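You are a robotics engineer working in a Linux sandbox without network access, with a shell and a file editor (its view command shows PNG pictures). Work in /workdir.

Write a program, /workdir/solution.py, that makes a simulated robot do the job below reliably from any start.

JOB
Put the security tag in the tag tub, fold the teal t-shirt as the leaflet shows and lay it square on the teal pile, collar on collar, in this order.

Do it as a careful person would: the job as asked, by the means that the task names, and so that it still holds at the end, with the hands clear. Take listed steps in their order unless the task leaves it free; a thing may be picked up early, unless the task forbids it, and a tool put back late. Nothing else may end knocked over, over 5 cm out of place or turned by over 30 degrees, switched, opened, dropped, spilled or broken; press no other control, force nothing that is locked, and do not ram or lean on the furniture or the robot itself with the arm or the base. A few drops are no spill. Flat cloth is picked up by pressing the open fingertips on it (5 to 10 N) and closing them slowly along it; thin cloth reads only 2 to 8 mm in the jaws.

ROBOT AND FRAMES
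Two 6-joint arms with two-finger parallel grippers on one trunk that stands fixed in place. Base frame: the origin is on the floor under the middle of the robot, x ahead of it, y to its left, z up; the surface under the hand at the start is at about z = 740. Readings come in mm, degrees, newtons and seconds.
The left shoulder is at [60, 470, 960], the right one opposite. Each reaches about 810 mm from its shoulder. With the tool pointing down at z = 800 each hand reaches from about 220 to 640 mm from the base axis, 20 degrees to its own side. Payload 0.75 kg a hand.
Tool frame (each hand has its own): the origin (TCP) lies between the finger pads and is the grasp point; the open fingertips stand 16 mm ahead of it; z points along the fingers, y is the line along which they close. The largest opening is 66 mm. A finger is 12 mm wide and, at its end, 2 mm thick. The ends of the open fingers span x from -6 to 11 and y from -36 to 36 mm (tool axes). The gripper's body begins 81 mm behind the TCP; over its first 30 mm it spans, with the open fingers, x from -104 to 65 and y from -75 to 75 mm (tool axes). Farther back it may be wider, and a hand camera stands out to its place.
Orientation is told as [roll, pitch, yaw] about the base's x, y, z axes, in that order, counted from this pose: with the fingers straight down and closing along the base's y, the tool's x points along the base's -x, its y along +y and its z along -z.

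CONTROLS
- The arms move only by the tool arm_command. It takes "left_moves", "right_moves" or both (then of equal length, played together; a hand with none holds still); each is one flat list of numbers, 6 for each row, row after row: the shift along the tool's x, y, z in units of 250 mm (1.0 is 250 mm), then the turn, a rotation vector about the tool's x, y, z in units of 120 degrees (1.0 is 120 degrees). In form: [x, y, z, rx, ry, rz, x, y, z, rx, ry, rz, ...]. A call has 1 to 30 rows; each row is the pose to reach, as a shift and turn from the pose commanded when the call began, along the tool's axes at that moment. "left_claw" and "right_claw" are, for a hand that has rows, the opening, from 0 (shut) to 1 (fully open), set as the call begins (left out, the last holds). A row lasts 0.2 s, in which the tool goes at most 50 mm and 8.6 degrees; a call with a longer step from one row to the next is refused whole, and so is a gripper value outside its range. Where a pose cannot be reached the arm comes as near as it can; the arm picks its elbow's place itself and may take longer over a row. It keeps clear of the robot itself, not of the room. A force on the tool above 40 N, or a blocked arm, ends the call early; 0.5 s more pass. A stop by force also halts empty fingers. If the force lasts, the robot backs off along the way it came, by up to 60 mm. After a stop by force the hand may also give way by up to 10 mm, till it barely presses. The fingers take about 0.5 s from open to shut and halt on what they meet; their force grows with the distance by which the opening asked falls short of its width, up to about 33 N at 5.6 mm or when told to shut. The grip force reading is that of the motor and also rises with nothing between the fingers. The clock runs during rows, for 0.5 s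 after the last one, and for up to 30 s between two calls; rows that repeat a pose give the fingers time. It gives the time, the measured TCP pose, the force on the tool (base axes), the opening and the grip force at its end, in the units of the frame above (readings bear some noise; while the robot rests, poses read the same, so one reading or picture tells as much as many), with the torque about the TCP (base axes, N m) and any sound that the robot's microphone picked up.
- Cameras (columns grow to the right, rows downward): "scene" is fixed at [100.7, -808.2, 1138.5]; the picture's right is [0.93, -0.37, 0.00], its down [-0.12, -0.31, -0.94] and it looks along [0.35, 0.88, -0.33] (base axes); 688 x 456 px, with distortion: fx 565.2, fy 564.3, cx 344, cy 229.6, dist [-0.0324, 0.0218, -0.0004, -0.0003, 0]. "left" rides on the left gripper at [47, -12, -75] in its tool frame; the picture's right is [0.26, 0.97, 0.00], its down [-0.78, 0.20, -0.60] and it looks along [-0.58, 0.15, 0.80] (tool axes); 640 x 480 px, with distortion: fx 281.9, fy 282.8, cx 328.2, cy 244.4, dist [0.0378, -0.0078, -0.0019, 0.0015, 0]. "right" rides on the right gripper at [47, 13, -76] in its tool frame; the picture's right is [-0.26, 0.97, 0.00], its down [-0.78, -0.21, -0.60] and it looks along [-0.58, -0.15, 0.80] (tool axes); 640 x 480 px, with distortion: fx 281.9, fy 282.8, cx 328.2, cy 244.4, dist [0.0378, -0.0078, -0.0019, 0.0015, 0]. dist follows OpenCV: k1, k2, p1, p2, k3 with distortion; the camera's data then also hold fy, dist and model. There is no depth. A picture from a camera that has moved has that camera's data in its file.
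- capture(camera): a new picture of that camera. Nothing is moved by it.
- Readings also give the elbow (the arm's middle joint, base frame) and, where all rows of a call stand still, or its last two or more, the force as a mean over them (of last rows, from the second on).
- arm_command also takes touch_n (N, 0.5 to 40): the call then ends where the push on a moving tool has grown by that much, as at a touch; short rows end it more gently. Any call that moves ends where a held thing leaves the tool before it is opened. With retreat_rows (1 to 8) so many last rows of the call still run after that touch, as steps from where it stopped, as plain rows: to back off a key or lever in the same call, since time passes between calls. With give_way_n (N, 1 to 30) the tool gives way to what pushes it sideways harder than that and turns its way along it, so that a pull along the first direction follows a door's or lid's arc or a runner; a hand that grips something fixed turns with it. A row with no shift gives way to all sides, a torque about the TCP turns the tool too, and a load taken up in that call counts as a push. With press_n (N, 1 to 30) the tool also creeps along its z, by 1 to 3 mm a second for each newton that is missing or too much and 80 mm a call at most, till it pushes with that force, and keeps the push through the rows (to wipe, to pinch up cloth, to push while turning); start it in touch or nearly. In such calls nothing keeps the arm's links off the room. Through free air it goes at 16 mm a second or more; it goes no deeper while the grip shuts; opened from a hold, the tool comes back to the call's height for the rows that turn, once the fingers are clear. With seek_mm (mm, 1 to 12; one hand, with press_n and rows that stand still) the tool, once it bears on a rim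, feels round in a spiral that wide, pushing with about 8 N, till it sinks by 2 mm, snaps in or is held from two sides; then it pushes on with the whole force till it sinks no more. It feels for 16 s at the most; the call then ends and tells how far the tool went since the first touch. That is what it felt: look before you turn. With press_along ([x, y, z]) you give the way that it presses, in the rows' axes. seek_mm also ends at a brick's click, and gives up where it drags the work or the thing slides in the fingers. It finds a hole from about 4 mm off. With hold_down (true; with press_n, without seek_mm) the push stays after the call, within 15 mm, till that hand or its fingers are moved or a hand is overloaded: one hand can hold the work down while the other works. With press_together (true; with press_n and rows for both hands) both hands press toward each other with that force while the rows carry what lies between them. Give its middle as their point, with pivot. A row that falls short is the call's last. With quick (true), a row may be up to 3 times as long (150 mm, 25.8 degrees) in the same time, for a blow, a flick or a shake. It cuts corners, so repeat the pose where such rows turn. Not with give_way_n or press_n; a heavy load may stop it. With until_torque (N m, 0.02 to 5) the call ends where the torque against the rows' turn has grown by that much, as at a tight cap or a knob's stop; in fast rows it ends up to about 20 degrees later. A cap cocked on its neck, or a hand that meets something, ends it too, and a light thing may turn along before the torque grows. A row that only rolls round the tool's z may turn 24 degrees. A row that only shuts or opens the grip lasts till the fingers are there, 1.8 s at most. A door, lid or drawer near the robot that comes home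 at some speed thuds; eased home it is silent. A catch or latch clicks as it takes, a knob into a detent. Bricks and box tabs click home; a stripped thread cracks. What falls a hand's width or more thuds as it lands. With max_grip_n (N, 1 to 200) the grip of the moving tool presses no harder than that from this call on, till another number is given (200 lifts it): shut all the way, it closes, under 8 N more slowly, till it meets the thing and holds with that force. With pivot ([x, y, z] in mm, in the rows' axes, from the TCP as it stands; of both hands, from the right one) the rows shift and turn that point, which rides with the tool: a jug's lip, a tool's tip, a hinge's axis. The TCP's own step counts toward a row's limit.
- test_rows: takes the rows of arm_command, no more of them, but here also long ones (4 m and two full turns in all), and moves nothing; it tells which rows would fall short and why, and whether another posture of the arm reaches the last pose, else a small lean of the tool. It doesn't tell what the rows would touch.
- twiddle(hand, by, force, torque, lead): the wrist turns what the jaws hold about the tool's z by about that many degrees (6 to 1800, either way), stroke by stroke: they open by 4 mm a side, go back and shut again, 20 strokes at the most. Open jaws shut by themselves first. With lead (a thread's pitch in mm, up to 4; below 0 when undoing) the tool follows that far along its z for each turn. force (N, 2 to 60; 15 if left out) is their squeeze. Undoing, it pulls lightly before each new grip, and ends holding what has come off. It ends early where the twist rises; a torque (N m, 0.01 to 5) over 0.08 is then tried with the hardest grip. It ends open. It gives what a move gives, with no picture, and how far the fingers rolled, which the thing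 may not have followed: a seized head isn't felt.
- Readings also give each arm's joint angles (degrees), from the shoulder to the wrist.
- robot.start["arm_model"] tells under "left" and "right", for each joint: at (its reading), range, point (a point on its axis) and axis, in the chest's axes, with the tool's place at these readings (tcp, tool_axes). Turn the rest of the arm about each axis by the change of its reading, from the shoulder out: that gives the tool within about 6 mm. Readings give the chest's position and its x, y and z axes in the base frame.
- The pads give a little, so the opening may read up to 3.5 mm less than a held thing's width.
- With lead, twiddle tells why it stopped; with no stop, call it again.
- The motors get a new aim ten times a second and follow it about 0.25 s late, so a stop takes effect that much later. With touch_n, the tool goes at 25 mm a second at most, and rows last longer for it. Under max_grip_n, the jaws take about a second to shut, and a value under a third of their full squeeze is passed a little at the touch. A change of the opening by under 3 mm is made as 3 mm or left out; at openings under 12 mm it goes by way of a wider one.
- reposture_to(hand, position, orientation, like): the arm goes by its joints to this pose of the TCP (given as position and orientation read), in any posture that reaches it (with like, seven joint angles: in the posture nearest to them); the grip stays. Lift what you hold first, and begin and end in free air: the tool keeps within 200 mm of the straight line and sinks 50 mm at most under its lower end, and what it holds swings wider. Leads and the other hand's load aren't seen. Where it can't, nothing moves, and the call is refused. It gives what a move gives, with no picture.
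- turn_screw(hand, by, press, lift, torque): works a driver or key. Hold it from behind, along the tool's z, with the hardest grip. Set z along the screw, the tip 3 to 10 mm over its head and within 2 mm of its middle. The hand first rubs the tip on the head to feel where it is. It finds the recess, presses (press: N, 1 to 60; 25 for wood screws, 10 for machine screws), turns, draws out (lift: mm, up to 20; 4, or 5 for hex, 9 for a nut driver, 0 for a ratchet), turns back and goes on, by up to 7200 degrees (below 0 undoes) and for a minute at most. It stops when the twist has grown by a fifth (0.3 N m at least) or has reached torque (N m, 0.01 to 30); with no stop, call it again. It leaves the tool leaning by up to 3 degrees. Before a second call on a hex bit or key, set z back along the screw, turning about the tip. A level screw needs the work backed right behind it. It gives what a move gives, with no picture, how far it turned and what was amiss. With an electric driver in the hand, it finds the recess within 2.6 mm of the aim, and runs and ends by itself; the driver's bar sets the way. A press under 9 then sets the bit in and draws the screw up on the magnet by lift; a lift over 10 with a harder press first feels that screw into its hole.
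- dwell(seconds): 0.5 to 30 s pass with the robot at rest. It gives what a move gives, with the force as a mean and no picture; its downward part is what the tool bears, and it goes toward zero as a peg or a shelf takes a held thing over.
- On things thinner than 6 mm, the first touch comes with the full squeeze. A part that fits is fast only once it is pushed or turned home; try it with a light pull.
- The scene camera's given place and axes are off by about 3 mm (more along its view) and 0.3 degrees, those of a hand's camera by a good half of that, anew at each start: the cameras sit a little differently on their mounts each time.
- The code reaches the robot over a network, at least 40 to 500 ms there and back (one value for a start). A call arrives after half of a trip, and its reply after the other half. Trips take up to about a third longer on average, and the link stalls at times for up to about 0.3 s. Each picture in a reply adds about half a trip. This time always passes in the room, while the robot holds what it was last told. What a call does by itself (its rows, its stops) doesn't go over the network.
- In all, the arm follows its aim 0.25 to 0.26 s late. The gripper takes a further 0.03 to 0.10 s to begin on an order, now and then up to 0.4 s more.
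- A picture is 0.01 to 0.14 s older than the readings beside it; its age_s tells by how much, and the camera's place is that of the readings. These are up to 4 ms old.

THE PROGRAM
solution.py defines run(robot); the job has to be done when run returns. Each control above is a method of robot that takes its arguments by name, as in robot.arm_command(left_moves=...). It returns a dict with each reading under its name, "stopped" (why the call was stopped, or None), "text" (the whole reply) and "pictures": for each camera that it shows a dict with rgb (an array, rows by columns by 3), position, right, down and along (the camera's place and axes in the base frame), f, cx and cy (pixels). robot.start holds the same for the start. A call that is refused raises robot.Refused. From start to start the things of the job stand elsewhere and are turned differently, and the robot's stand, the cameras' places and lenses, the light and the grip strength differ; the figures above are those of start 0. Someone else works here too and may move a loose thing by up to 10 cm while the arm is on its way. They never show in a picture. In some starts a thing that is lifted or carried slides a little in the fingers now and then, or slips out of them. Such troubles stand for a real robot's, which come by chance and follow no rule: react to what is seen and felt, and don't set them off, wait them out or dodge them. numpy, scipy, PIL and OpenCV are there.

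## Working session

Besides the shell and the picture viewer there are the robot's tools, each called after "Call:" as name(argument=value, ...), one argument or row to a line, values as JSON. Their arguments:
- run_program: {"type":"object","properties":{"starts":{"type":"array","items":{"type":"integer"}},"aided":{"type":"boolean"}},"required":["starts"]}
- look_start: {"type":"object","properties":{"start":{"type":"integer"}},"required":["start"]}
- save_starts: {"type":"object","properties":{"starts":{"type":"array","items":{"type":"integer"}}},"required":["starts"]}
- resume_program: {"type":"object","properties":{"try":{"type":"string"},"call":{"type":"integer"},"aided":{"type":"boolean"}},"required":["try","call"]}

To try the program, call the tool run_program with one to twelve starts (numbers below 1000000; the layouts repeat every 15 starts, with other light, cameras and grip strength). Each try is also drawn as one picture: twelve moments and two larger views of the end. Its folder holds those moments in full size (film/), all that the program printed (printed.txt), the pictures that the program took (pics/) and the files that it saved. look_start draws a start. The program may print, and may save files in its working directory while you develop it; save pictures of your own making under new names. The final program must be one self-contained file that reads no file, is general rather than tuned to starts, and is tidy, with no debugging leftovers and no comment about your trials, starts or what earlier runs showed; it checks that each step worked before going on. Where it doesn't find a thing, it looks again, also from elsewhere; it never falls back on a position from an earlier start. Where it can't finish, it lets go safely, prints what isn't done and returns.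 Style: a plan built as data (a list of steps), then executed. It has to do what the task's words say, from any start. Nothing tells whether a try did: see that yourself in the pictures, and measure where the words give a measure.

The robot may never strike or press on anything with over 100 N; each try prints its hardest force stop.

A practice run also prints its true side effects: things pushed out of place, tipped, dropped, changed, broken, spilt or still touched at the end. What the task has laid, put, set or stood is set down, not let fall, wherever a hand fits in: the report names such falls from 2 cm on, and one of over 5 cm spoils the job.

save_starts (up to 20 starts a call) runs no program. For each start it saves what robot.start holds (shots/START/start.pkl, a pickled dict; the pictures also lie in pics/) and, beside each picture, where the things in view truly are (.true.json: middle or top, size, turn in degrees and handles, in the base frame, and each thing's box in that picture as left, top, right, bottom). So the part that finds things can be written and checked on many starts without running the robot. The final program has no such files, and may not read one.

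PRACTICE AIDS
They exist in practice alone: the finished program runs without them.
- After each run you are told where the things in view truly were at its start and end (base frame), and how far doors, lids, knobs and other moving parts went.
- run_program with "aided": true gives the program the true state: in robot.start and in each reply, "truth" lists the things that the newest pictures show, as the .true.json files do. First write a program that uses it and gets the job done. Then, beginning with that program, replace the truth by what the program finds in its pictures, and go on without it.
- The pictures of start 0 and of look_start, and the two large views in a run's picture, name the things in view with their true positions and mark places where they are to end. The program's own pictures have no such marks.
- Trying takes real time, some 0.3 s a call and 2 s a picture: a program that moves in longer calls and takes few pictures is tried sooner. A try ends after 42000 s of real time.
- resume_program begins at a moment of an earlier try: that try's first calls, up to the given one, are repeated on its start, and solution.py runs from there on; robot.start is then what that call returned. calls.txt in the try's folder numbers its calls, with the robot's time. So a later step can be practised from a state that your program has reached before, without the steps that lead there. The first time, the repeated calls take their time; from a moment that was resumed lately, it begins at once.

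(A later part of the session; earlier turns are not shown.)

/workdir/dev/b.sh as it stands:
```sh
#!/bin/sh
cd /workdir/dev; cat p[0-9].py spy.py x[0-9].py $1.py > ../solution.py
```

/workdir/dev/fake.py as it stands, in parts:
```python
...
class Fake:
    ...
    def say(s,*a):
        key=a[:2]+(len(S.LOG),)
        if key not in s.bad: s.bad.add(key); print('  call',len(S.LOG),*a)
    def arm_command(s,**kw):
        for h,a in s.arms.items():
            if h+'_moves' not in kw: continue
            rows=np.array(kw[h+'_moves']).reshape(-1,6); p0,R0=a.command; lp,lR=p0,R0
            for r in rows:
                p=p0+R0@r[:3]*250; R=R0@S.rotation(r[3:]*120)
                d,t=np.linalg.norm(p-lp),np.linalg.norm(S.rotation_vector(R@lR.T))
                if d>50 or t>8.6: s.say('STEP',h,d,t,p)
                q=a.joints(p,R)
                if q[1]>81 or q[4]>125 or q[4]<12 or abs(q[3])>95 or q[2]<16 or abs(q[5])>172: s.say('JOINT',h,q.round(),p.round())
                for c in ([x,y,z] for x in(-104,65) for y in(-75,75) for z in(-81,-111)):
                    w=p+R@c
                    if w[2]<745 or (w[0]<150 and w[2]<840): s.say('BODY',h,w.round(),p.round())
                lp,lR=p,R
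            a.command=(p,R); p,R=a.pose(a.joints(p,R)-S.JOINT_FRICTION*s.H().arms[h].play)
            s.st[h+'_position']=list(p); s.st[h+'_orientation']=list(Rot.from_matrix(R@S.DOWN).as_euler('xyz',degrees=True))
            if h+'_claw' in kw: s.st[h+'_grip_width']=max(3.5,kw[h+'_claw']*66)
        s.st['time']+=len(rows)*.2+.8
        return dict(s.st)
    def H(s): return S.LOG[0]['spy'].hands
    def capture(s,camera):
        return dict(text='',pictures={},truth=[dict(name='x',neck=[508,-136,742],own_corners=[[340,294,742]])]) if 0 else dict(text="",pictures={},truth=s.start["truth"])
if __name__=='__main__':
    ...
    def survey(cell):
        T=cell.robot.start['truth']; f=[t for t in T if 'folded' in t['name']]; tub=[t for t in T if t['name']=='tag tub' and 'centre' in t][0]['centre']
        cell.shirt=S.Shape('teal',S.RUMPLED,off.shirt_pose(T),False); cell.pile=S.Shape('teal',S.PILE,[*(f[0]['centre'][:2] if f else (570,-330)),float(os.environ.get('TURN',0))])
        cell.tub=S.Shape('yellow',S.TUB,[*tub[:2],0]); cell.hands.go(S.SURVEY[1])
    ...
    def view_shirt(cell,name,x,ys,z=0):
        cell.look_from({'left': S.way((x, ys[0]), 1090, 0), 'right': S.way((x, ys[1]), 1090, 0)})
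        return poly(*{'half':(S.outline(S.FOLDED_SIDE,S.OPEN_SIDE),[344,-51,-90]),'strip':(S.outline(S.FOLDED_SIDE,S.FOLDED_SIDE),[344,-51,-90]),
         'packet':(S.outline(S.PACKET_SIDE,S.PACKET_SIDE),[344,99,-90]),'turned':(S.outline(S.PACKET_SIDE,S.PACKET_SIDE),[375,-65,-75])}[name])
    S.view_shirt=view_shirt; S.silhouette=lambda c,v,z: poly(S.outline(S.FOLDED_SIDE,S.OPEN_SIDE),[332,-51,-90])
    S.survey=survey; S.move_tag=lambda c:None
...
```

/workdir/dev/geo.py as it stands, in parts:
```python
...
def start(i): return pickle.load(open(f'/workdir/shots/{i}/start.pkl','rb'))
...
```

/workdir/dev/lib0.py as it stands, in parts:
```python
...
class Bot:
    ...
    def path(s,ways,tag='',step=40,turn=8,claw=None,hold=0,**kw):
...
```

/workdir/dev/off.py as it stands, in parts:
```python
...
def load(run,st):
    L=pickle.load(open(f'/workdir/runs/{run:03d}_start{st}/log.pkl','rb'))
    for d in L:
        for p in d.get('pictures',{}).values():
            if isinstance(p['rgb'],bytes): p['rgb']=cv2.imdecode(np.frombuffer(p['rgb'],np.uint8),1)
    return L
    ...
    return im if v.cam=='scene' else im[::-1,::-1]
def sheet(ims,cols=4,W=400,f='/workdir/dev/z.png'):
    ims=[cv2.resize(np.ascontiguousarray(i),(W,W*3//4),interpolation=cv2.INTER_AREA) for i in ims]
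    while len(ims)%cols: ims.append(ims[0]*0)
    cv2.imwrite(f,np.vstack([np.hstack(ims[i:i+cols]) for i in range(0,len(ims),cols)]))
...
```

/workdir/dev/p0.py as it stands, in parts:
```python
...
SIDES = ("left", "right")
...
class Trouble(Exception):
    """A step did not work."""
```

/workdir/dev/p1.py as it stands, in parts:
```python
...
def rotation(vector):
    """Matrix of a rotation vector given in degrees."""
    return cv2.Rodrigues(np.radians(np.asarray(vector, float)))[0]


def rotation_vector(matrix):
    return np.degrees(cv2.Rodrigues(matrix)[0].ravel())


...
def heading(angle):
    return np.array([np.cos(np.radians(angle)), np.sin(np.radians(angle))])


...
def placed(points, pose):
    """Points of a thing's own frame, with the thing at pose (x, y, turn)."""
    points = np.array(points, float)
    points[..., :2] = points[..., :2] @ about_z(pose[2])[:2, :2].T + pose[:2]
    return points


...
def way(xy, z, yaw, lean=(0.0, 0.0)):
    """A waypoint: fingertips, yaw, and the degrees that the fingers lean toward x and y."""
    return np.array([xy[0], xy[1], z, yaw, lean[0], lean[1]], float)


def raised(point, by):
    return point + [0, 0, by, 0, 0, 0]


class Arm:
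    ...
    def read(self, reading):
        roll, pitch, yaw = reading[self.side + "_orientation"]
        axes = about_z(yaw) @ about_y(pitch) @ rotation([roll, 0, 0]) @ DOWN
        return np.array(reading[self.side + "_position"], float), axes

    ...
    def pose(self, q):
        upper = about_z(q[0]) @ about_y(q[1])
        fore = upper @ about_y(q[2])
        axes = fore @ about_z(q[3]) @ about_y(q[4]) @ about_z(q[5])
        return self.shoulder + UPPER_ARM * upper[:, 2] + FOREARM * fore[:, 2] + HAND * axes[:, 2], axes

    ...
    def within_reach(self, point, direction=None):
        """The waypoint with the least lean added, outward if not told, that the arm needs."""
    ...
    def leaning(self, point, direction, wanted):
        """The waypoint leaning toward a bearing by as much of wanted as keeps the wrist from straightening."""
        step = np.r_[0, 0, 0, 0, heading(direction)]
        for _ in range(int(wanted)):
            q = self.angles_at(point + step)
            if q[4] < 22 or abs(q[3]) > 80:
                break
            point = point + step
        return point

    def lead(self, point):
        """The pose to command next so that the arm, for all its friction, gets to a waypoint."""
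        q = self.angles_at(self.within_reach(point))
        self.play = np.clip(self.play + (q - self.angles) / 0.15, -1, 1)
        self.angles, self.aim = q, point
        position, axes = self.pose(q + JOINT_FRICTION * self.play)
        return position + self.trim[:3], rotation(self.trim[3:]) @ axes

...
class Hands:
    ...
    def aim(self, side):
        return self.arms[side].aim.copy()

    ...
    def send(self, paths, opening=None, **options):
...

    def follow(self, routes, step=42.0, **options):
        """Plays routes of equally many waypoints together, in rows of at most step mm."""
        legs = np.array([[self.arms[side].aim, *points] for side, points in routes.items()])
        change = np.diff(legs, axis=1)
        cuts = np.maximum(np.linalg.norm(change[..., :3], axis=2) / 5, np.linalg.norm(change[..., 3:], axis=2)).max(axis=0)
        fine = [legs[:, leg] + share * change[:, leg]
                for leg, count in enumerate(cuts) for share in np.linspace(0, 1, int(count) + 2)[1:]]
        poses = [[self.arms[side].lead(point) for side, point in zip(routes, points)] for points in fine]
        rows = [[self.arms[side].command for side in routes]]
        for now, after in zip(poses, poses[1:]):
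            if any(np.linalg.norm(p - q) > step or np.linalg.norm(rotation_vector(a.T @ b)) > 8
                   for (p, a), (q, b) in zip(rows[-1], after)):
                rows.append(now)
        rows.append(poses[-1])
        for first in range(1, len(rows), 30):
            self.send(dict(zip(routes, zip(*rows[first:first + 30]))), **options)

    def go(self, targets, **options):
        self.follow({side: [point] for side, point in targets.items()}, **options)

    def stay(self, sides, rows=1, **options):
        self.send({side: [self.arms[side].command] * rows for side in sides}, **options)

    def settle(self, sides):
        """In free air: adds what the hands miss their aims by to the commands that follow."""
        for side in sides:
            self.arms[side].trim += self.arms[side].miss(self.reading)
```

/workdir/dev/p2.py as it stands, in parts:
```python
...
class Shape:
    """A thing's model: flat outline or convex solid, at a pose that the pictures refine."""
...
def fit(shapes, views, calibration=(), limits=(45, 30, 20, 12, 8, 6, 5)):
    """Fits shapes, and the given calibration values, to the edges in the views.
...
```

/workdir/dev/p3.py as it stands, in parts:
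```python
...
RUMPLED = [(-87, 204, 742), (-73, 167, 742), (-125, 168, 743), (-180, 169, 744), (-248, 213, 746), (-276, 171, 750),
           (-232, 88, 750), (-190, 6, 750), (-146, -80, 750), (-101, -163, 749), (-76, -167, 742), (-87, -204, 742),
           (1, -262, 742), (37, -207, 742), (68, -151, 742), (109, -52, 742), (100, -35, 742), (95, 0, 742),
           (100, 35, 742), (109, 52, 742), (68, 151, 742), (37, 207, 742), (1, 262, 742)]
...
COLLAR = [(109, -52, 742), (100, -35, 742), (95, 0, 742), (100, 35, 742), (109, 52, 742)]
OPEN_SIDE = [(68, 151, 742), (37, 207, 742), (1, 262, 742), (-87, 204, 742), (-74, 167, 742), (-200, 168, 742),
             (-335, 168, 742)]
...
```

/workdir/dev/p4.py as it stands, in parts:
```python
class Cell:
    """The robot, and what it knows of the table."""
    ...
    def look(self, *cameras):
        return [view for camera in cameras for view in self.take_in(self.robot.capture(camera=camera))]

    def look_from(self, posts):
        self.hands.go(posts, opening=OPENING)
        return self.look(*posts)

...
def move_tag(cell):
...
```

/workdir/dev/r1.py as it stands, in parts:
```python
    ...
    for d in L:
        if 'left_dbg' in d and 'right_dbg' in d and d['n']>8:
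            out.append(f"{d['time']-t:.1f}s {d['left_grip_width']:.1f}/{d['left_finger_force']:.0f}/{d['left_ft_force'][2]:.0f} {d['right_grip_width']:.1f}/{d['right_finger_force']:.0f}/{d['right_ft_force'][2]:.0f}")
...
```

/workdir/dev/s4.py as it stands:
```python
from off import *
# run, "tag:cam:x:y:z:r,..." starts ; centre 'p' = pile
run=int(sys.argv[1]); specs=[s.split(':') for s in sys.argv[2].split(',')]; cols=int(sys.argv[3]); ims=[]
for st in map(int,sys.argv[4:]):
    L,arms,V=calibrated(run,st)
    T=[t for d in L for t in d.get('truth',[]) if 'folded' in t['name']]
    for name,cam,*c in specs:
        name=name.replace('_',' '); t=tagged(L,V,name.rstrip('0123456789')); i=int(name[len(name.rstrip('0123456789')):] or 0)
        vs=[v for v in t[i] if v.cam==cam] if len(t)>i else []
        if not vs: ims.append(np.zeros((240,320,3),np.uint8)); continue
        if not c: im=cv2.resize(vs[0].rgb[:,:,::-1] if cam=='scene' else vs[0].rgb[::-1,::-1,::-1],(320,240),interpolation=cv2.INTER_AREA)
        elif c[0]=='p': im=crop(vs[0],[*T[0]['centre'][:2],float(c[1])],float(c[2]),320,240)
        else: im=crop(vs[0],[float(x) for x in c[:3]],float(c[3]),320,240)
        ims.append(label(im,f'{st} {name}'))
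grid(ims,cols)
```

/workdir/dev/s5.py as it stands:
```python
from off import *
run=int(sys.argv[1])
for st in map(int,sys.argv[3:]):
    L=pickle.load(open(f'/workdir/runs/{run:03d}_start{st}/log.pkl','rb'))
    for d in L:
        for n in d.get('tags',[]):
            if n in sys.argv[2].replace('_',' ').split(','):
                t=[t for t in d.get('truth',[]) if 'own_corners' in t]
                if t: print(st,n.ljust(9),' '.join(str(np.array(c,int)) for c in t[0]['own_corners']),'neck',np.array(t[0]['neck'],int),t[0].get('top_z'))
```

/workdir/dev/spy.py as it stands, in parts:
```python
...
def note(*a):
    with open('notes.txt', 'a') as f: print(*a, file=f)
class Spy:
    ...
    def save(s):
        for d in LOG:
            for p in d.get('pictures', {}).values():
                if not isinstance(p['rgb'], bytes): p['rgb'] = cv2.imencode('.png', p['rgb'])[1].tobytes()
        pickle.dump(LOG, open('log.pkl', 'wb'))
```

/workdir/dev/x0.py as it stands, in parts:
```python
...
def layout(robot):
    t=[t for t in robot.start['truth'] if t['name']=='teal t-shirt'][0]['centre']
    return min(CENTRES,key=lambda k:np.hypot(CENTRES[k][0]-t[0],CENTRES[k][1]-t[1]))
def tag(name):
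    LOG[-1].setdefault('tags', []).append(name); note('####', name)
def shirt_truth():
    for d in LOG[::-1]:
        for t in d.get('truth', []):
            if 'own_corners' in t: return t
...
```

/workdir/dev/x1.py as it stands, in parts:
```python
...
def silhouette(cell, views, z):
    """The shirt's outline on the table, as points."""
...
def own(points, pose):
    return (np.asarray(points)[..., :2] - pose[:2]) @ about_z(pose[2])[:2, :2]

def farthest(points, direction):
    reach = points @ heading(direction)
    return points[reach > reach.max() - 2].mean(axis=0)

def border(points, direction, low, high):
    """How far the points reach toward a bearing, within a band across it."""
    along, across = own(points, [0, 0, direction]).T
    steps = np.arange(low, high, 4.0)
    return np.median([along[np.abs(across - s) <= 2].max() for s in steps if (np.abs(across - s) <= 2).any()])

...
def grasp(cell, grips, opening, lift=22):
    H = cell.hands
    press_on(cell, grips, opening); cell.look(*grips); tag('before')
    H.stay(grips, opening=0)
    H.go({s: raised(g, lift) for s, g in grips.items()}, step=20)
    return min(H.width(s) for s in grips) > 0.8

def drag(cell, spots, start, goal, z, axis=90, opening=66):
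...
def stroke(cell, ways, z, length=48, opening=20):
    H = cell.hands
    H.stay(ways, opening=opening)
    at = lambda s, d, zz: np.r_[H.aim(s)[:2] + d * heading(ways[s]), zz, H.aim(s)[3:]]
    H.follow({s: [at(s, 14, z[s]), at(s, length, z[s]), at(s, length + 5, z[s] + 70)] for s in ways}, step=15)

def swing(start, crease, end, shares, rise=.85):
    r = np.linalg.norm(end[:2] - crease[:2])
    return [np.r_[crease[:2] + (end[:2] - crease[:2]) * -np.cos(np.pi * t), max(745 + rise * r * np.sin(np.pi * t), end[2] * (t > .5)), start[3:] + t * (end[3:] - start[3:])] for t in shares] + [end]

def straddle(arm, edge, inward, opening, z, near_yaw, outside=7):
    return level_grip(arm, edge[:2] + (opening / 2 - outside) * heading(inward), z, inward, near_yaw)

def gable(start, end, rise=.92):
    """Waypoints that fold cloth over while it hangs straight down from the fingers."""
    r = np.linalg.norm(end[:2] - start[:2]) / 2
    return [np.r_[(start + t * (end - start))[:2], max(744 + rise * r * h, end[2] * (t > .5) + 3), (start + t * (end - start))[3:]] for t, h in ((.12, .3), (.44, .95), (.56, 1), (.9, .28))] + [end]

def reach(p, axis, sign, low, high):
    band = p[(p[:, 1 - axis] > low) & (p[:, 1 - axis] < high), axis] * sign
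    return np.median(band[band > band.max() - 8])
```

```bash
cd /workdir && python3 - <<'E'
import sys; sys.path.insert(0,'/workdir/dev')
from off import *
for st in (6,7,13):
    L=load(11,st); d=L[-1]
    print(st, d['text'][:520].replace('\n',' | ')); print('   ',d['right_joint angles'], d['right_dbg']['angles'], d['right_dbg']['aim'])
print(L[0]['arm_model']['right'])
E
```

```text
6 time: 173.2 | left_position: [322.2, 341.5, 903.0] | left_orientation: [-3.0, -39.1, -88.8] | left_ft_force: [1.2, -1.1, 3.8] | left_wrist_torque: [0.12, -0.02, 0.09] | left_grip_width: 65.9 | left_finger_force: 0.0 | left_joint angles: [0.6, -1.8, 0.0, 134.6, 46.8, 59.7, -118.4] | left_elbow: [110.0, 468.9, 1262.0] | right_position: [370.1, -315.5, 868.5] | right_orientation: [30.9, 0.9, -96.0] | right_ft_force: [7.5, 3.9, -4.8] | right_wrist_torque: [0.09, -0.06, -0.01] | right_grip_width: 39.8 | right_finger_force: 0.1 | right_joint angles: 
    [38.0, 0.1, 0.0, 137.1, -48.6, 27.5, 175.1] [ 33.1   3.2 110.6  -7.7  59.1 132.8] [ 342.2 -314.2  932.   -93.1   10.    -0.5]
7 time: 196.0 | left_position: [342.3, 336.3, 914.0] | left_orientation: [2.1, -44.0, -87.9] | left_ft_force: [1.7, -1.1, 3.0] | left_wrist_torque: [0.12, -0.04, 0.06] | left_grip_width: 66.0 | left_finger_force: 0.1 | left_joint angles: [-1.0, -1.9, 0.0, 134.7, 54.5, 58.2, -122.9] | left_elbow: [110.0, 470.9, 1261.8] | right_position: [457.3, -279.1, 869.2] | right_orientation: [31.2, 1.6, -106.7] | right_ft_force: [9.4, 5.7, -3.5] | right_wrist_torque: [-0.14, 0.11, -0.01] | right_grip_width: 4.4 | right_finger_force: 31.9 | right_joint angles:
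    [36.0, 15.5, 0.0, 114.6, -42.2, 36.3, 174.8] [ 36.8  27.9 104.9 -44.5  34.9 178.8] [ 458.3 -287.   838.  -108.    28.5   -9.3]
13 time: 222.4 | left_position: [335.1, 336.3, 909.4] | left_orientation: [2.3, -41.4, -89.7] | left_ft_force: [2.3, -1.5, 2.2] | left_wrist_torque: [0.04, 0.05, 0.06] | left_grip_width: 65.8 | left_finger_force: 0.0 | left_joint angles: [0.3, -2.6, 0.0, 135.3, 51.8, 57.1, -121.8] | left_elbow: [106.0, 469.8, 1262.1] | right_position: [309.7, -370.9, 856.5] | right_orientation: [27.6, 2.5, -99.7] | right_ft_force: [6.3, 1.4, -2.5] | right_wrist_torque: [0.07, 0.02, 0.07] | right_grip_width: 40.3 | right_finger_force: 0.2 | right_joint angles: [34.
    [34.2, -11.1, 0.0, 151.9, -46.3, 23.9, 174.9] [ 25.7  -8.3 121.5  -5.7  57.5 128.4] [ 306.1 -371.4  932.   -95.3   10.    -0.9]
{'at': [41.12, 10.08, 0.0, 85.4, 0.02, 85.77, 41.0], 'range': [[-175.0, 175.0], [-104.0, 70.0], [0.0, 0.0], [2.0, 178.0], [-175.0, 175.0], [-105.0, 126.0], [-175.0, 175.0]], 'point': [[60.0, -470.0, -48.1], [60.0, -470.0, 0.0], [60.0, -470.0, 0.0], [143.7, -396.9, 284.9], [293.7, -266.0, 265.8], [368.7, -200.5, 256.3], [367.0, -202.0, 151.6]], 'axis': [[0.0, 0.0, 1.0], [-0.6576, 0.7534, 0.0], [0.0, 0.0, 0.0], [-0.6576, 0.7534, 0.0], [0.7499, 0.6546, -0.0955], [-0.6576, 0.7534, 0.0004], [-0.0167, -0.014, -0.9998]], 'slides': [False, False, False, False, False, False, False], 'tcp': [365.5, -203.3, 56.6], 'tool_axes': [[-0.9999, -0.001, 0.0159], [-0.0013, 0.9999, -0.014], [-0.0159, -0.014, -0.9998]]}
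```

```bash
cd /workdir && for s in 0 1 2 3 4 5 6 7 8 9 12 13; do grep -h -E "^VAR" runs/011_start$s/notes.txt | cut -c1-32 | tr '\n' ' '; grep -h -E "^   (half|strip)" runs/011_start$s/notes.txt | sed -E 's/([0-9]\.[0-9])[0-9]+/\1/g' | tr '\n' ' '; echo; done; python3 dev/s5.py 011 "laid,near down,ov half" 0 1 3 9 12
```

```text
VAR 0 (128, -5, 3, 0, 146, (56,     half [308.  -43.8 -92.5] 116 near [81.5 67.  50.4] tip [ -7.5 250.9] corner [-326.6  161.7]    strip [340.8  77.6 -94.7] 419.5 [152.5 171.3] -209.4 222.3 
VAR 1 (128, -5, 8, 0, 146, (56,     half [331.9 -37.6 -92.2] 122 near [93.5 82.2 60.7] tip [-12.9 245.3] corner [-326.1  158.2]    strip [361.6  84.4 -96.4] 423.7 [164.3 191.6] -211.4 223.3 
VAR 2 (128, -5, 3, 25, 146, (48,    half [325.9 -40.6 -91.2] 96 near [89.2 82.2 70. ] tip [ -9.9 247.6] corner [-319.5  164.7]    strip [351.9  79.7 -94.3] 424.1 [155.9 183.7] -211.7 226.0 
VAR 3 (128, 5, 8, 25, 146, (66,     half [318.4 -47.3 -93.2] 112 near [82.5 86.3 81.2] tip [-14.2 250.2] corner [-329.3  162.1]    strip [345.2  72.2 -92. ] 417.0 [161.7 180.7] -209.5 222.6 
VAR 4 (120, -5, 3, 0, 136, (56,     half [328.1 -49.6 -94.7] 82 near [81.3 78.6 68.8] tip [-21.7 244.4] corner [-322.9  142.5]    strip [357.6  70.9 -95.5] 419.5 [163.6 188.5] -209.4 224.8 
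VAR 5 (136, -5, 8, 0, 136, (48,     half [318.4 -47.7 -93.6] 130 near [82.9 88.6 77.2] tip [-14.5 248.7] corner [-326.1  160.8]    strip [343.   73.  -92.3] 423.4 [152.7 182.2] -213.0 223.2 
VAR 6 (120, 5, 3, 25, 156, (56,     half [328.6 -45.6 -91.7] 74 near [87.6 84.6 73.4] tip [-14.5 236.6] corner [-319.   160.7]    strip [347.7  72.6 -93.3] 418.6 [196.  196.1] -209.1 222.5 
VAR 7 (136, 5, 8, 25, 156, (66,     half [313.6 -45.3 -94.9] 135 near [84.1 88.5 87. ] tip [-15.8 251.4] corner [-328.9  163.4]    strip [340.   74.3 -94.1] 423.4 [169.7 188.5] -212.3 223.6 
VAR 8 (128, 5, 3, 0, 146, (40, 0    half [307.8 -42.4 -91.6] 78 near [75.2 70.9 61.6] tip [-12.2 250.7] corner [-323.4  159.9]    strip [336.7  75.6 -92.3] 413.4 [169.7 177.4] -211.6 219.8 
VAR 9 (128, -15, 14, 25, 146, (5    half [308.9 -44.2 -96.4] 100 near [74.2 68.8 65.2] tip [-19.4 249.8] corner [-328.9  161.7]    strip [352.   79.1 -95.9] 416.6 [167.1 180.6] -208.4 226.0 
VAR 12 (128, -15, 14, 0, 136, (6    half [311.1 -46.7 -93.2] 114 near [74.8 56.5 47.1] tip [-16.8 251.1] corner [-329.8  166. ]    strip [353.1  74.4 -95.6] 419.9 [148.5 178.1] -208.6 223.1 
VAR 13 (128, 5, 0, 25, 146, (56,    half [313.3 -46.1 -93.8] 87 near [71.9 70.5 72.7] tip [-27.7 250.5] corner [-333.7  165.5]    strip [349.1  80.9 -94.7] 420.7 [161.7 178.7] -210.4 223.2 
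0 laid      [277 257 823] [466 279 742] [559 -55 742] [378 -47 745] neck [ 309 -129  746] 833.0
0 near down [324 256 767] [466 279 742] [559 -55 742] [378 -48 745] neck [ 307 -128  749] 778.0
0 ov half   [344 275 752] [467 279 742] [559 -56 742] [378 -47 745] neck [ 308 -129  743] 767.0
1 laid      [276 256 819] [484 282 742] [575 -46 742] [369 -52 745] neck [ 334 -133  742] 827.0
1 near down [325 256 769] [482 281 742] [575 -46 742] [369 -54 746] neck [ 335 -134  742] 777.0
1 ov half   [340 264 762] [482 281 742] [575 -46 742] [369 -54 746] neck [ 334 -133  743] 767.0
3 laid      [285 270 819] [494 277 742] [572 -53 742] [380 -43 746] neck [ 326 -132  742] 824.0
3 near down [333 259 770] [494 276 742] [571 -54 742] [379 -46 745] neck [ 325 -134  743] 778.0
3 ov half   [338 256 765] [487 275 742] [571 -55 742] [379 -51 745] neck [ 326 -137  742] 770.0
9 laid      [276 248 819] [493 267 742] [556 -62 741] [380 -58 745] neck [ 307 -131  743] 828.0
9 near down [324 257 775] [492 267 742] [556 -62 741] [379 -55 748] neck [ 307 -132  744] 783.0
9 ov half   [325 269 775] [494 268 742] [555 -63 741] [378 -53 748] neck [ 306 -130  746] 775.0
12 laid      [278 233 820] [481 272 742] [559 -56 742] [386 -64 746] neck [ 312 -135  742] 831.0
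12 near down [335 241 776] [479 272 742] [559 -56 742] [383 -60 746] neck [ 310 -134  746] 788.0
12 ov half   [342 260 764] [479 272 742] [559 -56 742] [381 -61 746] neck [ 311 -135  744] 774.0
```

```bash
cd /workdir && python3 dev/s5.py 011 "hang,half laid,laid" 0 1 3 5 6 12; for s in 0 1; do awk '/#### before/{c++} c==1' runs/011_start$s/notes.txt | grep " t=" | sed -n '5,16p' | cut -c1-140; done
```

```text
0 hang      [ 630  255 1166] [659 281 866] [647 -58 774] [ 665  -62 1048] neck [ 607 -127 1026] 1172.0
0 half laid [381 257 928] [471 280 742] [559 -54 742] [412 -50 781] neck [ 346 -130  800] 938.0
0 laid      [277 257 823] [466 279 742] [559 -55 742] [378 -47 745] neck [ 309 -129  746] 833.0
1 hang      [ 626  251 1168] [609 286 868] [569 -53 774] [ 673  -68 1053] neck [ 606 -130 1022] 1174.0
1 half laid [380 254 925] [488 282 742] [575 -46 743] [407 -54 783] neck [ 357 -132  783] 933.0
1 laid      [276 256 819] [484 282 742] [575 -46 742] [369 -52 745] neck [ 334 -133  742] 827.0
3 hang      [ 632  262 1174] [670 286 873] [667 -47 777] [ 655  -50 1053] neck [ 624 -127 1024] 1180.0
3 half laid [387 267 924] [498 276 742] [572 -53 741] [424 -45 790] neck [ 355 -132  796] 930.0
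3 laid      [285 270 819] [494 277 742] [572 -53 742] [380 -43 746] neck [ 326 -132  742] 824.0
5 hang      [ 633  248 1172] [671 281 875] [631 -60 780] [ 706  -46 1084] neck [ 615 -130 1036] 1177.0
5 half laid [389 252 919] [499 271 742] [573 -61 742] [435 -45 798] neck [ 363 -137  800] 922.0
5 laid      [288 255 814] [496 271 742] [573 -61 741] [388 -49 745] neck [ 325 -138  742] 817.0
6 hang      [ 626  267 1176] [657 294 877] [626 -34 775] [ 672  -40 1038] neck [ 612 -123 1022] 1182.0
6 half laid [386 266 931] [483 271 742] [559 -43 741] [418 -37 781] neck [ 366 -130  808] 939.0
6 laid      [282 267 826] [479 272 742] [559 -43 741] [381 -36 745] neck [ 328 -131  742] 834.0
12 hang      [ 624  240 1174] [643 283 878] [638 -57 777] [ 662  -69 1047] neck [ 617 -132 1029] 1179.0
12 half laid [380 232 926] [487 272 742] [559 -55 742] [411 -66 774] neck [ 348 -136  796] 937.0
12 laid      [278 233 820] [481 272 742] [559 -56 742] [386 -64 746] neck [ 312 -135  742] 831.0
 43 t=75.5 w=299 l n=30 at=[ 590.5  251.  1175.1  -87.6   33.7  -13.9] miss=[37.8 -0.2  0.1] F=[-1.   0.   1.8] g=2.8 gf=32.6 
 43 t=75.5 w=299 r n=30 at=[ 593.7 -101.8 1144.3   20.2   38.1   27. ] miss=[35.   0.9  1.3] F=[-16.4  -9.2  -9.4] g=2.6 gf=33.0 
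 44 t=76.7 w=310 l n=2 at=[ 631.5  249.3 1168.5  -88.    40.3  -15.7] miss=[-1.6  1.7  8.4] F=[ 8.1 -3.8  4.4] g=2.8 gf=33.1 
 44 t=76.7 w=310 r n=2 at=[ 631.2 -101.  1143.7   20.2   45.3   30. ] miss=[-1.3  0.6  3.7] F=[0.6 0.7 3.9] g=2.6 gf=32.6 
 46 t=81.7 w=347 l n=19 at=[382.  252.9 925.1 -87.8   0.7  -0.2] miss=[ 1.5 -1.9 -5.7] F=[ 9.6 -6.  -0.9] g=2.8 gf=33.0 
 46 t=81.7 w=347 r n=19 at=[383.5 -99.8 890.5  20.    0.5  -0.1] miss=[ 0.1 -0.7 -0.5] F=[10.3 10.9 -1.4] g=2.5 gf=33.0 
 50 t=85.6 w=381 l n=9 at=[278.8 253.4 819.4 -87.7   1.1  -0.1] miss=[ 1.3 -2.4 -7.9] F=[ 1.7 -0.7  3.8] g=2.8 gf=33.2 
 50 t=85.6 w=381 r n=9 at=[ 281.  -100.8  788.5   20.     1.1    0.3] miss=[-0.7  0.5 -6.4] F=[1.6 0.3 3.6] g=2.5 gf=33.4 
 54 t=89.0 w=419 l n=7 at=[325.7 252.9 764.6 -88.    1.5  -0.4] miss=[ 0.6  0.1 -8.7] F=[-5.7  3.7  2.6] g=2.8 gf=32.8 
 54 t=89.0 w=419 r n=7 at=[ 260.3 -100.   764.7   19.9    1.2    0.5] miss=[-2.  -0.2 -5.7] F=[2.2 1.  3.3] g=2.5 gf=32.9 
 56 t=91.1 w=439 l n=1 at=[327.5 252.9 764.8 -88.    1.1  -0.6] miss=[-1.3  0.  -8.8] F=[-5.7  4.2  2.2] g=19.7 gf=0.1 
 56 t=91.1 w=439 r n=1 at=[259.6 -99.9 764.6  19.8   1.1   0.5] miss=[-1.3 -0.3 -5.6] F=[-0.6  0.7  0.2] g=19.5 gf=0.0 
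 43 t=81.9 w=271 l n=30 at=[ 529.5  248.8 1150.7  -82.    19.    -9. ] miss=[96.4  4.  21.1] F=[14.6 -7.7  9.4] g=3.2 gf=20.9 
 43 t=81.9 w=271 r n=30 at=[ 538.3  -95.2 1122.1   20.9   26.7   21.9] miss=[86.2 -3.8 21.1] F=[12.8 10.6  6.4] g=2.2 gf=21.1 
 44 t=84.0 w=285 l n=4 at=[ 629.8  249.3 1169.3  -88.    40.3  -15.9] miss=[0.1 1.6 7.5] F=[ 5.8 -2.6  5.9] g=3.2 gf=21.2 
 44 t=84.0 w=285 r n=4 at=[ 632.5  -99.8 1149.    19.8   46.2   30.6] miss=[-2.4 -0.5 -1.3] F=[2.6 2.3 5.3] g=2.2 gf=21.0 
 46 t=89.5 w=323 l n=19 at=[384.  252.2 924.2 -87.6   0.6  -0. ] miss=[-0.4 -1.3 -4.6] F=[ 9.5 -5.2 -0.2] g=3.2 gf=20.9 
 46 t=89.5 w=323 r n=19 at=[382.6 -99.8 888.3  19.8   0.5  -0.4] miss=[ 0.9 -0.8  1.6] F=[11.4 13.2 -0.5] g=2.2 gf=20.9 
 50 t=94.4 w=360 l n=9 at=[281.2 253.6 819.3 -87.7   1.3  -0.1] miss=[-0.8 -2.6 -7.7] F=[ 1.5 -0.4  3.7] g=3.2 gf=21.2 
 50 t=94.4 w=360 r n=9 at=[280.2 -99.6 786.7  19.9   1.1  -0.2] miss=[-0.  -1.  -4.8] F=[1.4 2.2 3.3] g=2.2 gf=21.0 
 54 t=98.8 w=401 l n=7 at=[328.7 253.1 768.3 -87.8   1.2   0.1] miss=[-2.4 -0.1 -7.3] F=[-6.4  2.7  3.2] g=3.2 gf=21.0 
 54 t=98.8 w=401 r n=7 at=[ 260.4 -100.2  763.1   19.8    0.9   -0.1] miss=[-2.3 -0.4 -4.2] F=[2.  2.5 3.8] g=2.2 gf=20.9 
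 56 t=101.2 w=425 l n=1 at=[329.1 253.1 768.2 -87.9   1.3   0.1] miss=[-2.8 -0.2 -7.2] F=[ 0.9 -0.3  0.6] g=20.2 gf=0.1 
 56 t=101.2 w=425 r n=1 at=[ 259.1 -102.3  761.1   19.8    0.8   -0.3] miss=[-1.   1.7 -2.2] F=[1.5 2.3 1.1] g=20.2 gf=0.1 
```

```bash
cd /workdir && python3 dev/s4.py 011 near_down:scene:420:220:745:150,ov_half:scene:420:220:745:150 4 2 4 6 8 13 0 1 3 && cp dev/z.png dev/m0.png; python3 dev/s5.py 011 "near down,ov half" 2 4 6 8 13
```

```text
2 near down [327 257 766] [488 280 742] [570 -43 741] [385 -46 746] neck [ 334 -130  742] 775.0
2 ov half   [327 271 762] [488 280 742] [570 -43 741] [385 -45 746] neck [ 333 -128  742] 766.0
4 near down [335 257 760] [480 263 742] [571 -58 741] [391 -49 747] neck [ 333 -139  747] 774.0
4 ov half   [355 265 760] [480 263 742] [571 -58 741] [391 -49 746] neck [ 335 -140  742] 766.0
6 near down [320 258 762] [479 272 742] [559 -44 741] [380 -37 745] neck [ 326 -133  745] 781.0
6 ov half   [339 272 757] [479 272 742] [559 -44 741] [380 -36 745] neck [ 327 -133  742] 766.0
8 near down [324 257 764] [468 280 742] [559 -46 741] [370 -38 748] neck [ 328 -131  742] 779.0
8 ov half   [344 278 758] [468 281 742] [558 -47 741] [370 -36 748] neck [ 326 -128  742] 765.0
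13 near down [335 251 764] [491 275 742] [568 -46 742] [378 -42 751] neck [ 342 -132  744] 780.0
13 ov half   [351 265 758] [491 275 742] [568 -46 742] [378 -41 750] neck [ 342 -132  743] 768.0
```

View /workdir/dev/m0.png

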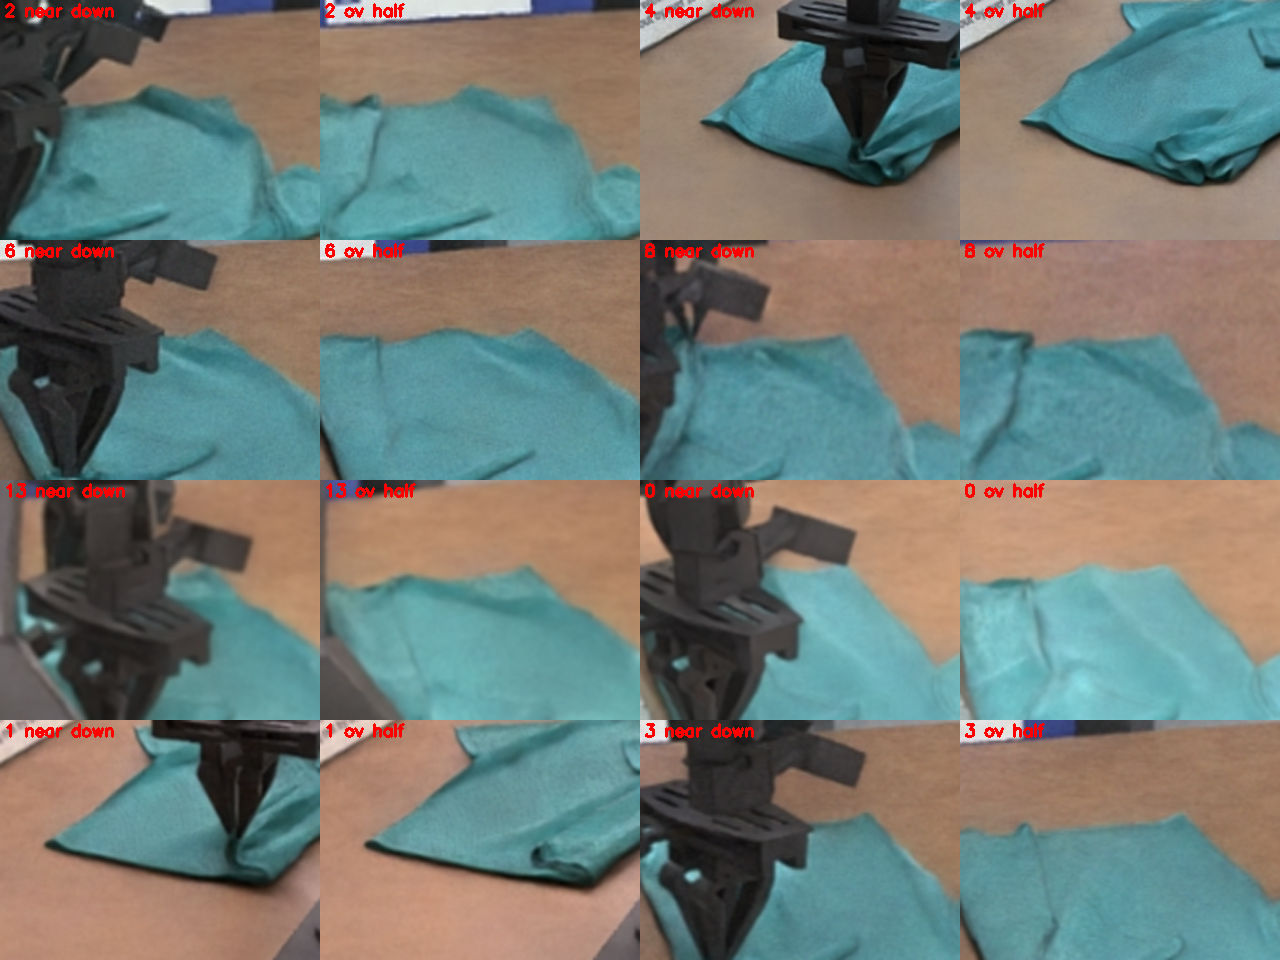

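```bash
cd /workdir && python3 - <<'E'
s=open('dev/p1.py').read()
old=s[s.index("    def follow(self"):s.index("    def go(self")]
new='''    def follow(self, routes, step=42.0, eased=False, **options):
        """Plays routes of equally many waypoints together, in rows of at most step mm.

        Eased, the hands take a second to start and to stop, so that hanging cloth does not swing.
        """
        legs = np.array([[self.arms[side].aim, *points] for side, points in routes.items()])
        change = np.diff(legs, axis=1)
        cuts = np.maximum(np.linalg.norm(change[..., :3], axis=2) / (2 if eased else 5),
                          np.linalg.norm(change[..., 3:], axis=2)).max(axis=0)
        fine = [legs[:, leg] + share * change[:, leg]
                for leg, count in enumerate(cuts) for share in np.linspace(0, 1, int(count) + 2)[1:]]
        poses = [[self.arms[side].lead(point) for side, point in zip(routes, points)] for points in fine]
        rows = [[self.arms[side].command for side in routes]]
        for done, (now, after) in enumerate(zip(poses, poses[1:])):
            limit = min(step, np.sqrt(0.8 * step * min(done, len(poses) - done))) if eased else step
            if any(np.linalg.norm(p - q) > limit or np.linalg.norm(rotation_vector(a.T @ b)) > 8
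                   for (p, a), (q, b) in zip(rows[-1], after)):
                rows.append(now)
        rows.append(poses[-1])
        for first in range(1, len(rows), 30):
            self.send(dict(zip(routes, zip(*rows[first:first + 30]))), **options)

'''
s=s.replace(old,new).replace("if q[4] < 22 or abs(q[3]) > 80:","if q[4] < 22 or abs(q[3]) > 80 or abs(q[5]) > 165:")
open('dev/p1.py','w').write(s)
E
cat > dev/e11.py <<'E'
# sleeve (kind, turn), shoulders (v, opening, height), transfer (kind, opening, lean)
VARS={0:(('tip',70),(76,40,260),('side',56,20)),1:(('seam',118),(76,40,260),('side',56,20)),2:(('seam',70),(70,48,260),('side',66,20)),3:(('tip',30),(76,40,300),('side',44,20)),
      4:(('seam',118),(70,48,300),('end',56,20)),5:(('tip',70),(76,48,230),('end',56,20)),6:(('seam',70),(76,34,260),('side',56,0)),7:(('tip',30),(70,40,260),('side',66,0)),
      8:(('seam',118),(76,40,230),('end',66,20)),9:(('tip',70),(70,40,300),('side',44,35)),12:(('seam',70),(76,48,260),('side',56,35)),13:(('seam',118),(76,34,260),('end',44,20))}
def spread(cell, sv=128, tension=0, dz=6):
    H = cell.hands; L, R = cell.arms['left'], cell.arms['right']; so, co, ci, side = 36, 36, -100, 4
    Q = np.array([385., -45, -47])
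    drag(cell, {'right': (-50, -100), 'left': (-10, 125)}, cell.shirt.pose.copy(), Q, 745, 0)
    views = cell.look_from({'left': way((290, 300), 1000, 0), 'right': way((440, -70), 1000, 45)}); tag('ov drag')
    shirt = Shape('teal', RUMPLED, Q, False); fit([shirt], views, limits=(40, 30, 20, 12, 8, 5)); P = shirt.pose
    top = Shape('teal', RUMPLED[14:], P, False); fit([top], views, limits=(12, 8, 5)); low = Shape('teal', RUMPLED[1:8], P, False); fit([low], views, limits=(15, 12, 8, 5))
    su = 109 - (sv - 52) * 41 / 99
    grips = {'right': straddle(R, placed((su, sv), top.pose), top.pose[2] + 195, so, 742, 60), 'left': straddle(L, placed(np.array([-248, 213]) + side * heading(-34), low.pose), min(low.pose[2] + ci, -140), co, 742, 125, 5)}
    if not grasp(cell, grips, {'right': so, 'left': co}): raise Trouble('first')
    ur, vr = su - (so - 7) * .97, sv - (so - 7) * .26; ul, vl = -335 + 28, 150
    ys = -14 - ur; dy = ur - ul + tension; hang = 740 + 248 + vr; up = vl - vr; yl = -88; yr = 20; cturn = yl - grips['left'][3]
    def both(x, z): return {'right': way((x, ys), z, yr), 'left': way((x, ys + dy), z + up, yl)}
    def route_of(*pts): return {h: [p[h] for p in pts] for h in SIDES}
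    H.follow(route_of({'right': way((480, -40), 870, 45), 'left': way((390, 270), 890, yl - cturn * .6)}, {'right': way((480, -55), 1000, 25), 'left': way((460, 285), 1040, yl - cturn * .2)}, both(500, hang + 25)), step=35)
    H.follow(route_of(both(626, hang + 18)), step=14, eased=True)
    H.settle(SIDES); H.stay(SIDES, 5); cell.look('scene'); tag('hang')
    H.follow(route_of(both(622, hang + 8), both(594, hang - 15), both(550, hang - 86), both(485, hang - 116), both(386, 890), both(284, 782)), step=25, eased=True)
    cell.look('scene', 'left', 'right'); tag('laid')
    H.follow({'right': [way((268, ys), 768, yr), way((264, ys), 759, yr), way((264, ys), 759, yr)], 'left': [way((277, ys + dy), 800, yl), way((287, ys + dy), 778, yl), way((305, ys + dy - 3), 753 + dz, yl)]}, step=15)
    cell.look('scene'); tag('near down')
    stroke(cell, {'left': 10, 'right': -70}, {'left': 748 + dz, 'right': 750 + dz}, 44)
    return np.array([335., -14, -90.])

def far_fold(cell, P, kind, turn, dz=5):
    H = cell.hands; L, R = cell.arms['left'], cell.arms['right']
    views = cell.look_from({'left': way((270, 270), 1090, 0), 'right': way((270, -55), 1090, 0)}); cell.look('scene'); tag('ov half')
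    shirt = Shape('teal', COLLAR[1:] + OPEN_SIDE + [(-335, 40, 742)], P, False); fit([shirt], views, limits=(45, 30, 20, 12, 8, 5)); P = shirt.pose.copy(); p = own(silhouette(cell, views, 745), P)
    near = [reach(p, 1, -1, a, b) for a, b in ((20, 70), (-140, -90), (-315, -265))]
    tip, corner = farthest(p, 85), farthest(p, 135); note('   half', P, shirt.support, 'near', np.array(near), 'tip', tip, 'corner', corner)
    edge = np.array([corner[0] + 20, reach(p, 1, 1, corner[0] + 10, corner[0] + 40)]); inward = 235 if kind == 'tip' else 215; tip = tip + (8 if kind == 'tip' else 26) * heading(-59)
    grips = {'right': straddle(R, placed(tip, P), P[2] + inward, 40, 742, 55), 'left': straddle(L, placed(edge, P), P[2] - 90, 40, 742, -90)}
    if not grasp(cell, grips, 40, 15): raise Trouble('far side')
    P[:2] += 20 * heading(P[2] + 85); routes = {}; far = np.clip(187 - near[0], 82, 102), np.clip(180 - near[2], 75, 105)
    for h, (u, v), turn in (('right', tip + 33 * heading(inward), turn), ('left', edge - [0, 33], 0)):
        vc = np.interp(u, [-290, 45], far[::-1]); slope = (far[0] - far[1]) / 335
        routes[h] = gable(grips[h], way(placed((u + 2 * (v - vc) * slope, 2 * vc - v + 10), P), 757 + dz, grips[h][3] + turn))
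    H.follow({h: r[:3] for h, r in routes.items()}, step=20); cell.look('scene'); tag('far up')
    H.follow({h: r[3:] for h, r in routes.items()}, step=20); cell.look('scene'); tag('far down')
    stroke(cell, {'left': P[2] - 90, 'right': P[2] - (55 if kind == 'tip' else 45)}, {'left': 751 + dz, 'right': 754 + dz}, 42)
    return P

def halve(cell, P, v, opening, height):
    H = cell.hands; L, R = cell.arms['left'], cell.arms['right']
    pts = view_shirt(cell, 'strip', 280, (270, -55), 748)
    P, length, widths = box(pts, P[2]); p = own(pts, P); d = heading(P[2]); hold = opening - 7
    sides = np.array([reach(p, 1, s, 130, 180) for s in (1, -1)]); mid = (sides[0] - sides[1]) / 2; v = v + (sides.sum() - 186) / 2
    tops = [reach(p, 0, 1, mid + s * v - 6, mid + s * v + 6) for s in (1, -1)]; note('   strip', P, length, widths, sides, np.array(tops))
    grips = {h: way(placed((top + 7 - opening / 2, mid + s * v), P), 745, P[2] + yaw, (lean, 0)) for h, s, top, yaw, lean in (('right', 1, tops[0], 90, -10), ('left', -1, tops[1], -90, -8))}
    H.go({'left': way((grips['left'][0], 90), 950, -180), 'right': way((grips['right'][0], -170), 950, 0)})
    if not grasp(cell, grips, opening, 15): raise Trouble('shoulders')
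    def at(s, h): return {k: arm_along(cell.arms[k], g + np.r_[s * d, 740 + h - g[2], 0, 0, 0]) for k, g in grips.items()}
    def route_of(*pts): return {h: [p[h] for p in pts] for h in SIDES}
    H.follow(route_of(at(45, 90), at(75, height - 60), at(80, height), at(68, 200)), step=22, eased=True)
    cell.look('scene', 'right', 'left'); tag('chest up')
    hem = np.mean([c[:2] for c in shirt_truth()['own_corners'][:2]], axis=0); s = (hem - (grips['left'] + grips['right'])[:2] / 2) @ d; note('   hem at', s)
    s = float(np.clip(s, -210, -60)) + hold - 20
    H.follow(route_of(at(s + 165, 185), at(s + 70, 95)), step=18, eased=True); cell.look('scene', 'right'); tag('chest half')
    H.follow(route_of(at(s + 22, 50), at(s, 28)), step=16); cell.look('scene', 'right'); tag('chest down')
    stroke(cell, {h: P[2] + 180 for h in SIDES}, {h: 764 for h in SIDES}, hold + 14, 22)
    return P[2] + 180

def arm_along(arm, point):
    return arm.within_reach(point, -90 if arm.side == 'left' else 90)

def transfer(cell, turn, kind, opening, lean):
    H = cell.hands; R = cell.arms['right']; pile = cell.pile.pose
    pts = view_shirt(cell, 'packet', 280, (130, -170), 755)
    P, length, widths = box(pts, turn); p = own(pts, P); note('   packet', P, length, widths)
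    H.go({'left': way((330, 330), 900, -90, (0, -40))})
    out = -90 if kind == 'side' else 180; edge = border(p, out, -25, 25); size = edge + border(p, out + 180, -70, 70); half = 94 if kind == 'side' else 116; d = heading(P[2] + out + 180)
    g = way(placed((edge + 7 - opening / 2) * heading(out), P), 748, P[2] + (0 if kind == 'side' else 90))
    H.go({'right': raised(g, 200)})
    if not grasp(cell, {'right': g}, opening, 20): raise Trouble('packet')
    hold = .66 * opening; hang = size - hold + 8; top = 802 + hang + 45
    H.follow({'right': [way(g[:2] + 25 * d, 790, g[3]), way(g[:2] + (size - 70) * d, 740 + size - 45, g[3]), way(g[:2] + (size - 65) * d, top, g[3])]}, step=22, eased=True)
    cell.look('scene', 'left'); tag('packet up')
    yaw = g[3] + pile[2] - P[2]; end = half - hold
    def at(s, up, lean): return R.leaning(way(placed(s * heading(out), pile), 802 + up, yaw), pile[2] + out + 180, lean)
    H.follow({'right': [at(-half - 12, top - 802, 0)]}, step=25, eased=True); H.settle(['right']); H.stay(['right'], 5); cell.look('scene', 'left'); tag('over pile')
    H.follow({'right': [at(-half - 10, hang + 12, 0), at(-half + 22, hang - 15, lean / 3), at(end - 45, 75, lean * .7), at(end, 34, lean)]}, step=16, eased=True); cell.look('scene', 'right'); tag('on pile')
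    H.stay(['right'], opening=36)
    H.follow({'right': [at(end + 30, 34, lean), at(end + 60, 38, lean), at(end + 60, 130, lean / 3)]}, step=18)
    H.go({'right': way(placed((-90, 0), pile), 1090, pile[2])}, opening=66); cell.look('right', 'scene'); tag('ov end')
    H.go({'right': way(placed((-20, 230), pile), 880, pile[2] - 80)}); cell.look('right'); tag('side')

def run(robot):
    robot = Spy(robot); cell = Cell(robot); H = robot.hands = cell.hands
    try:
        k = layout(robot); sleeve, shoulders, carry = VARS[k]; note('VAR', k, VARS[k])
        survey(cell); note('   pile', cell.pile.pose)
        try: move_tag(cell)
        except Trouble as e: note('TROUBLE', e); H.go({h: raised(H.aim(h), 100) for h in SIDES}, opening=66)
        P = spread(cell)
        P = far_fold(cell, P, *sleeve)
        turn = halve(cell, P, *shoulders)
        transfer(cell, turn, *carry)
    except Trouble as e: note('TROUBLE', e)
    except robot.Refused as e: note('REFUSED', e)
    finally: robot.save()
E
python3 - <<'E'
s=open('/workdir/dev/fake.py').read()
s=s.replace("[344,-51,-90]),\n","[345,-14,-92]),\n").replace("[344,99,-90]","[345,-30,88]").replace("[332,-51,-90]","[335,-14,-90]")
s=s.replace("""truth=s.start["truth"])""","""truth=[dict(name='x',own_corners=[[340,60,742]]*2)])""")
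# gap between the hands
s=s.replace("        s.st['time']+=","""        s.gap(kw,starts)
        s.st['time']+=""").replace("        for h,a in s.arms.items():\n            if h+'_moves' not in kw","        starts={h:a.command for h,a in s.arms.items()}\n        for h,a in s.arms.items():\n            if h+'_moves' not in kw")
s=s.replace("    def H(s):","""    def gap(s,kw,starts):
        box=lambda x,y,z: np.array([[a,b,c] for a in np.linspace(*x,5) for b in np.linspace(*y,5) for c in np.linspace(*z,4)])
        B=np.vstack([box((-35,35),(-75,75),(-81,-111)),box((-112,-35),(-26,26),(-90,-160)),box((35,65),(-25,25),(-70,-115)),box((-30,30),(-30,30),(-111,-230))])
        n=max(len(kw.get(h+'_moves',[]))//6 for h in S.SIDES); best=999
        for i in range(n):
            W=[]
            for h in S.SIDES:
                r=np.array(kw[h+'_moves']).reshape(-1,6)[i] if h+'_moves' in kw else np.zeros(6); p0,R0=starts[h]; W.append(p0+R0@r[:3]*250+B@(R0@S.rotation(r[3:]*120)).T)
            best=min(best,np.linalg.norm(W[0][:,None]-W[1],axis=2).min())
        if best<22: s.say('GAP',round(best))
        if n==30: s.say('LONG','')
    def H(s):""")
open('/workdir/dev/fake.py','w').write(s)
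E
dev/b.sh e11 && timeout 550 python3 dev/fake.py 0 2 4 7 9 12 13 2>&1 | tail -60
```

```text
  call 55 GAP 18
  call 56 GAP 17
  call 57 GAP 14
  call 61 GAP 11
  call 64 GAP 11
  call 67 GAP 14
  call 68 GAP 3
  call 69 GAP 3
4 cpu 4.6 []  95 t=156.6 w=
  call 5 GAP 5
  call 6 GAP 3
  call 7 GAP 5
  call 50 GAP 17
  call 51 GAP 18
  call 52 GAP 19
  call 55 GAP 19
  call 56 GAP 17
  call 57 GAP 14
  call 61 GAP 13
  call 64 GAP 11
  call 67 GAP 14
  call 68 GAP 3
  call 69 GAP 3
7 cpu 3.4 []  95 t=149.4 w=
  call 2 GAP 2
  call 3 GAP 2
  call 4 GAP 2
  call 5 GAP 5
  call 6 GAP 3
  call 7 GAP 5
  call 50 GAP 17
  call 51 GAP 18
  call 52 GAP 19
  call 55 GAP 19
  call 56 GAP 17
  call 57 GAP 14
  call 61 GAP 13
  call 64 GAP 11
  call 67 GAP 14
  call 68 GAP 3
  call 69 GAP 3
9 cpu 3.5 []  95 t=149.0 w=
  call 2 GAP 2
  call 3 GAP 2
  call 4 GAP 2
  call 5 GAP 6
  call 6 GAP 3
  call 7 GAP 5
  call 68 GAP 12
  call 69 GAP 3
12 cpu 3.5 []  95 t=147.8 w=
  call 2 GAP 2
  call 3 GAP 2
  call 4 GAP 2
  call 5 GAP 5
  call 6 GAP 3
  call 7 GAP 5
  call 68 GAP 14
  call 69 GAP 6
13 cpu 3.7 []  95 t=155.2 w=
```

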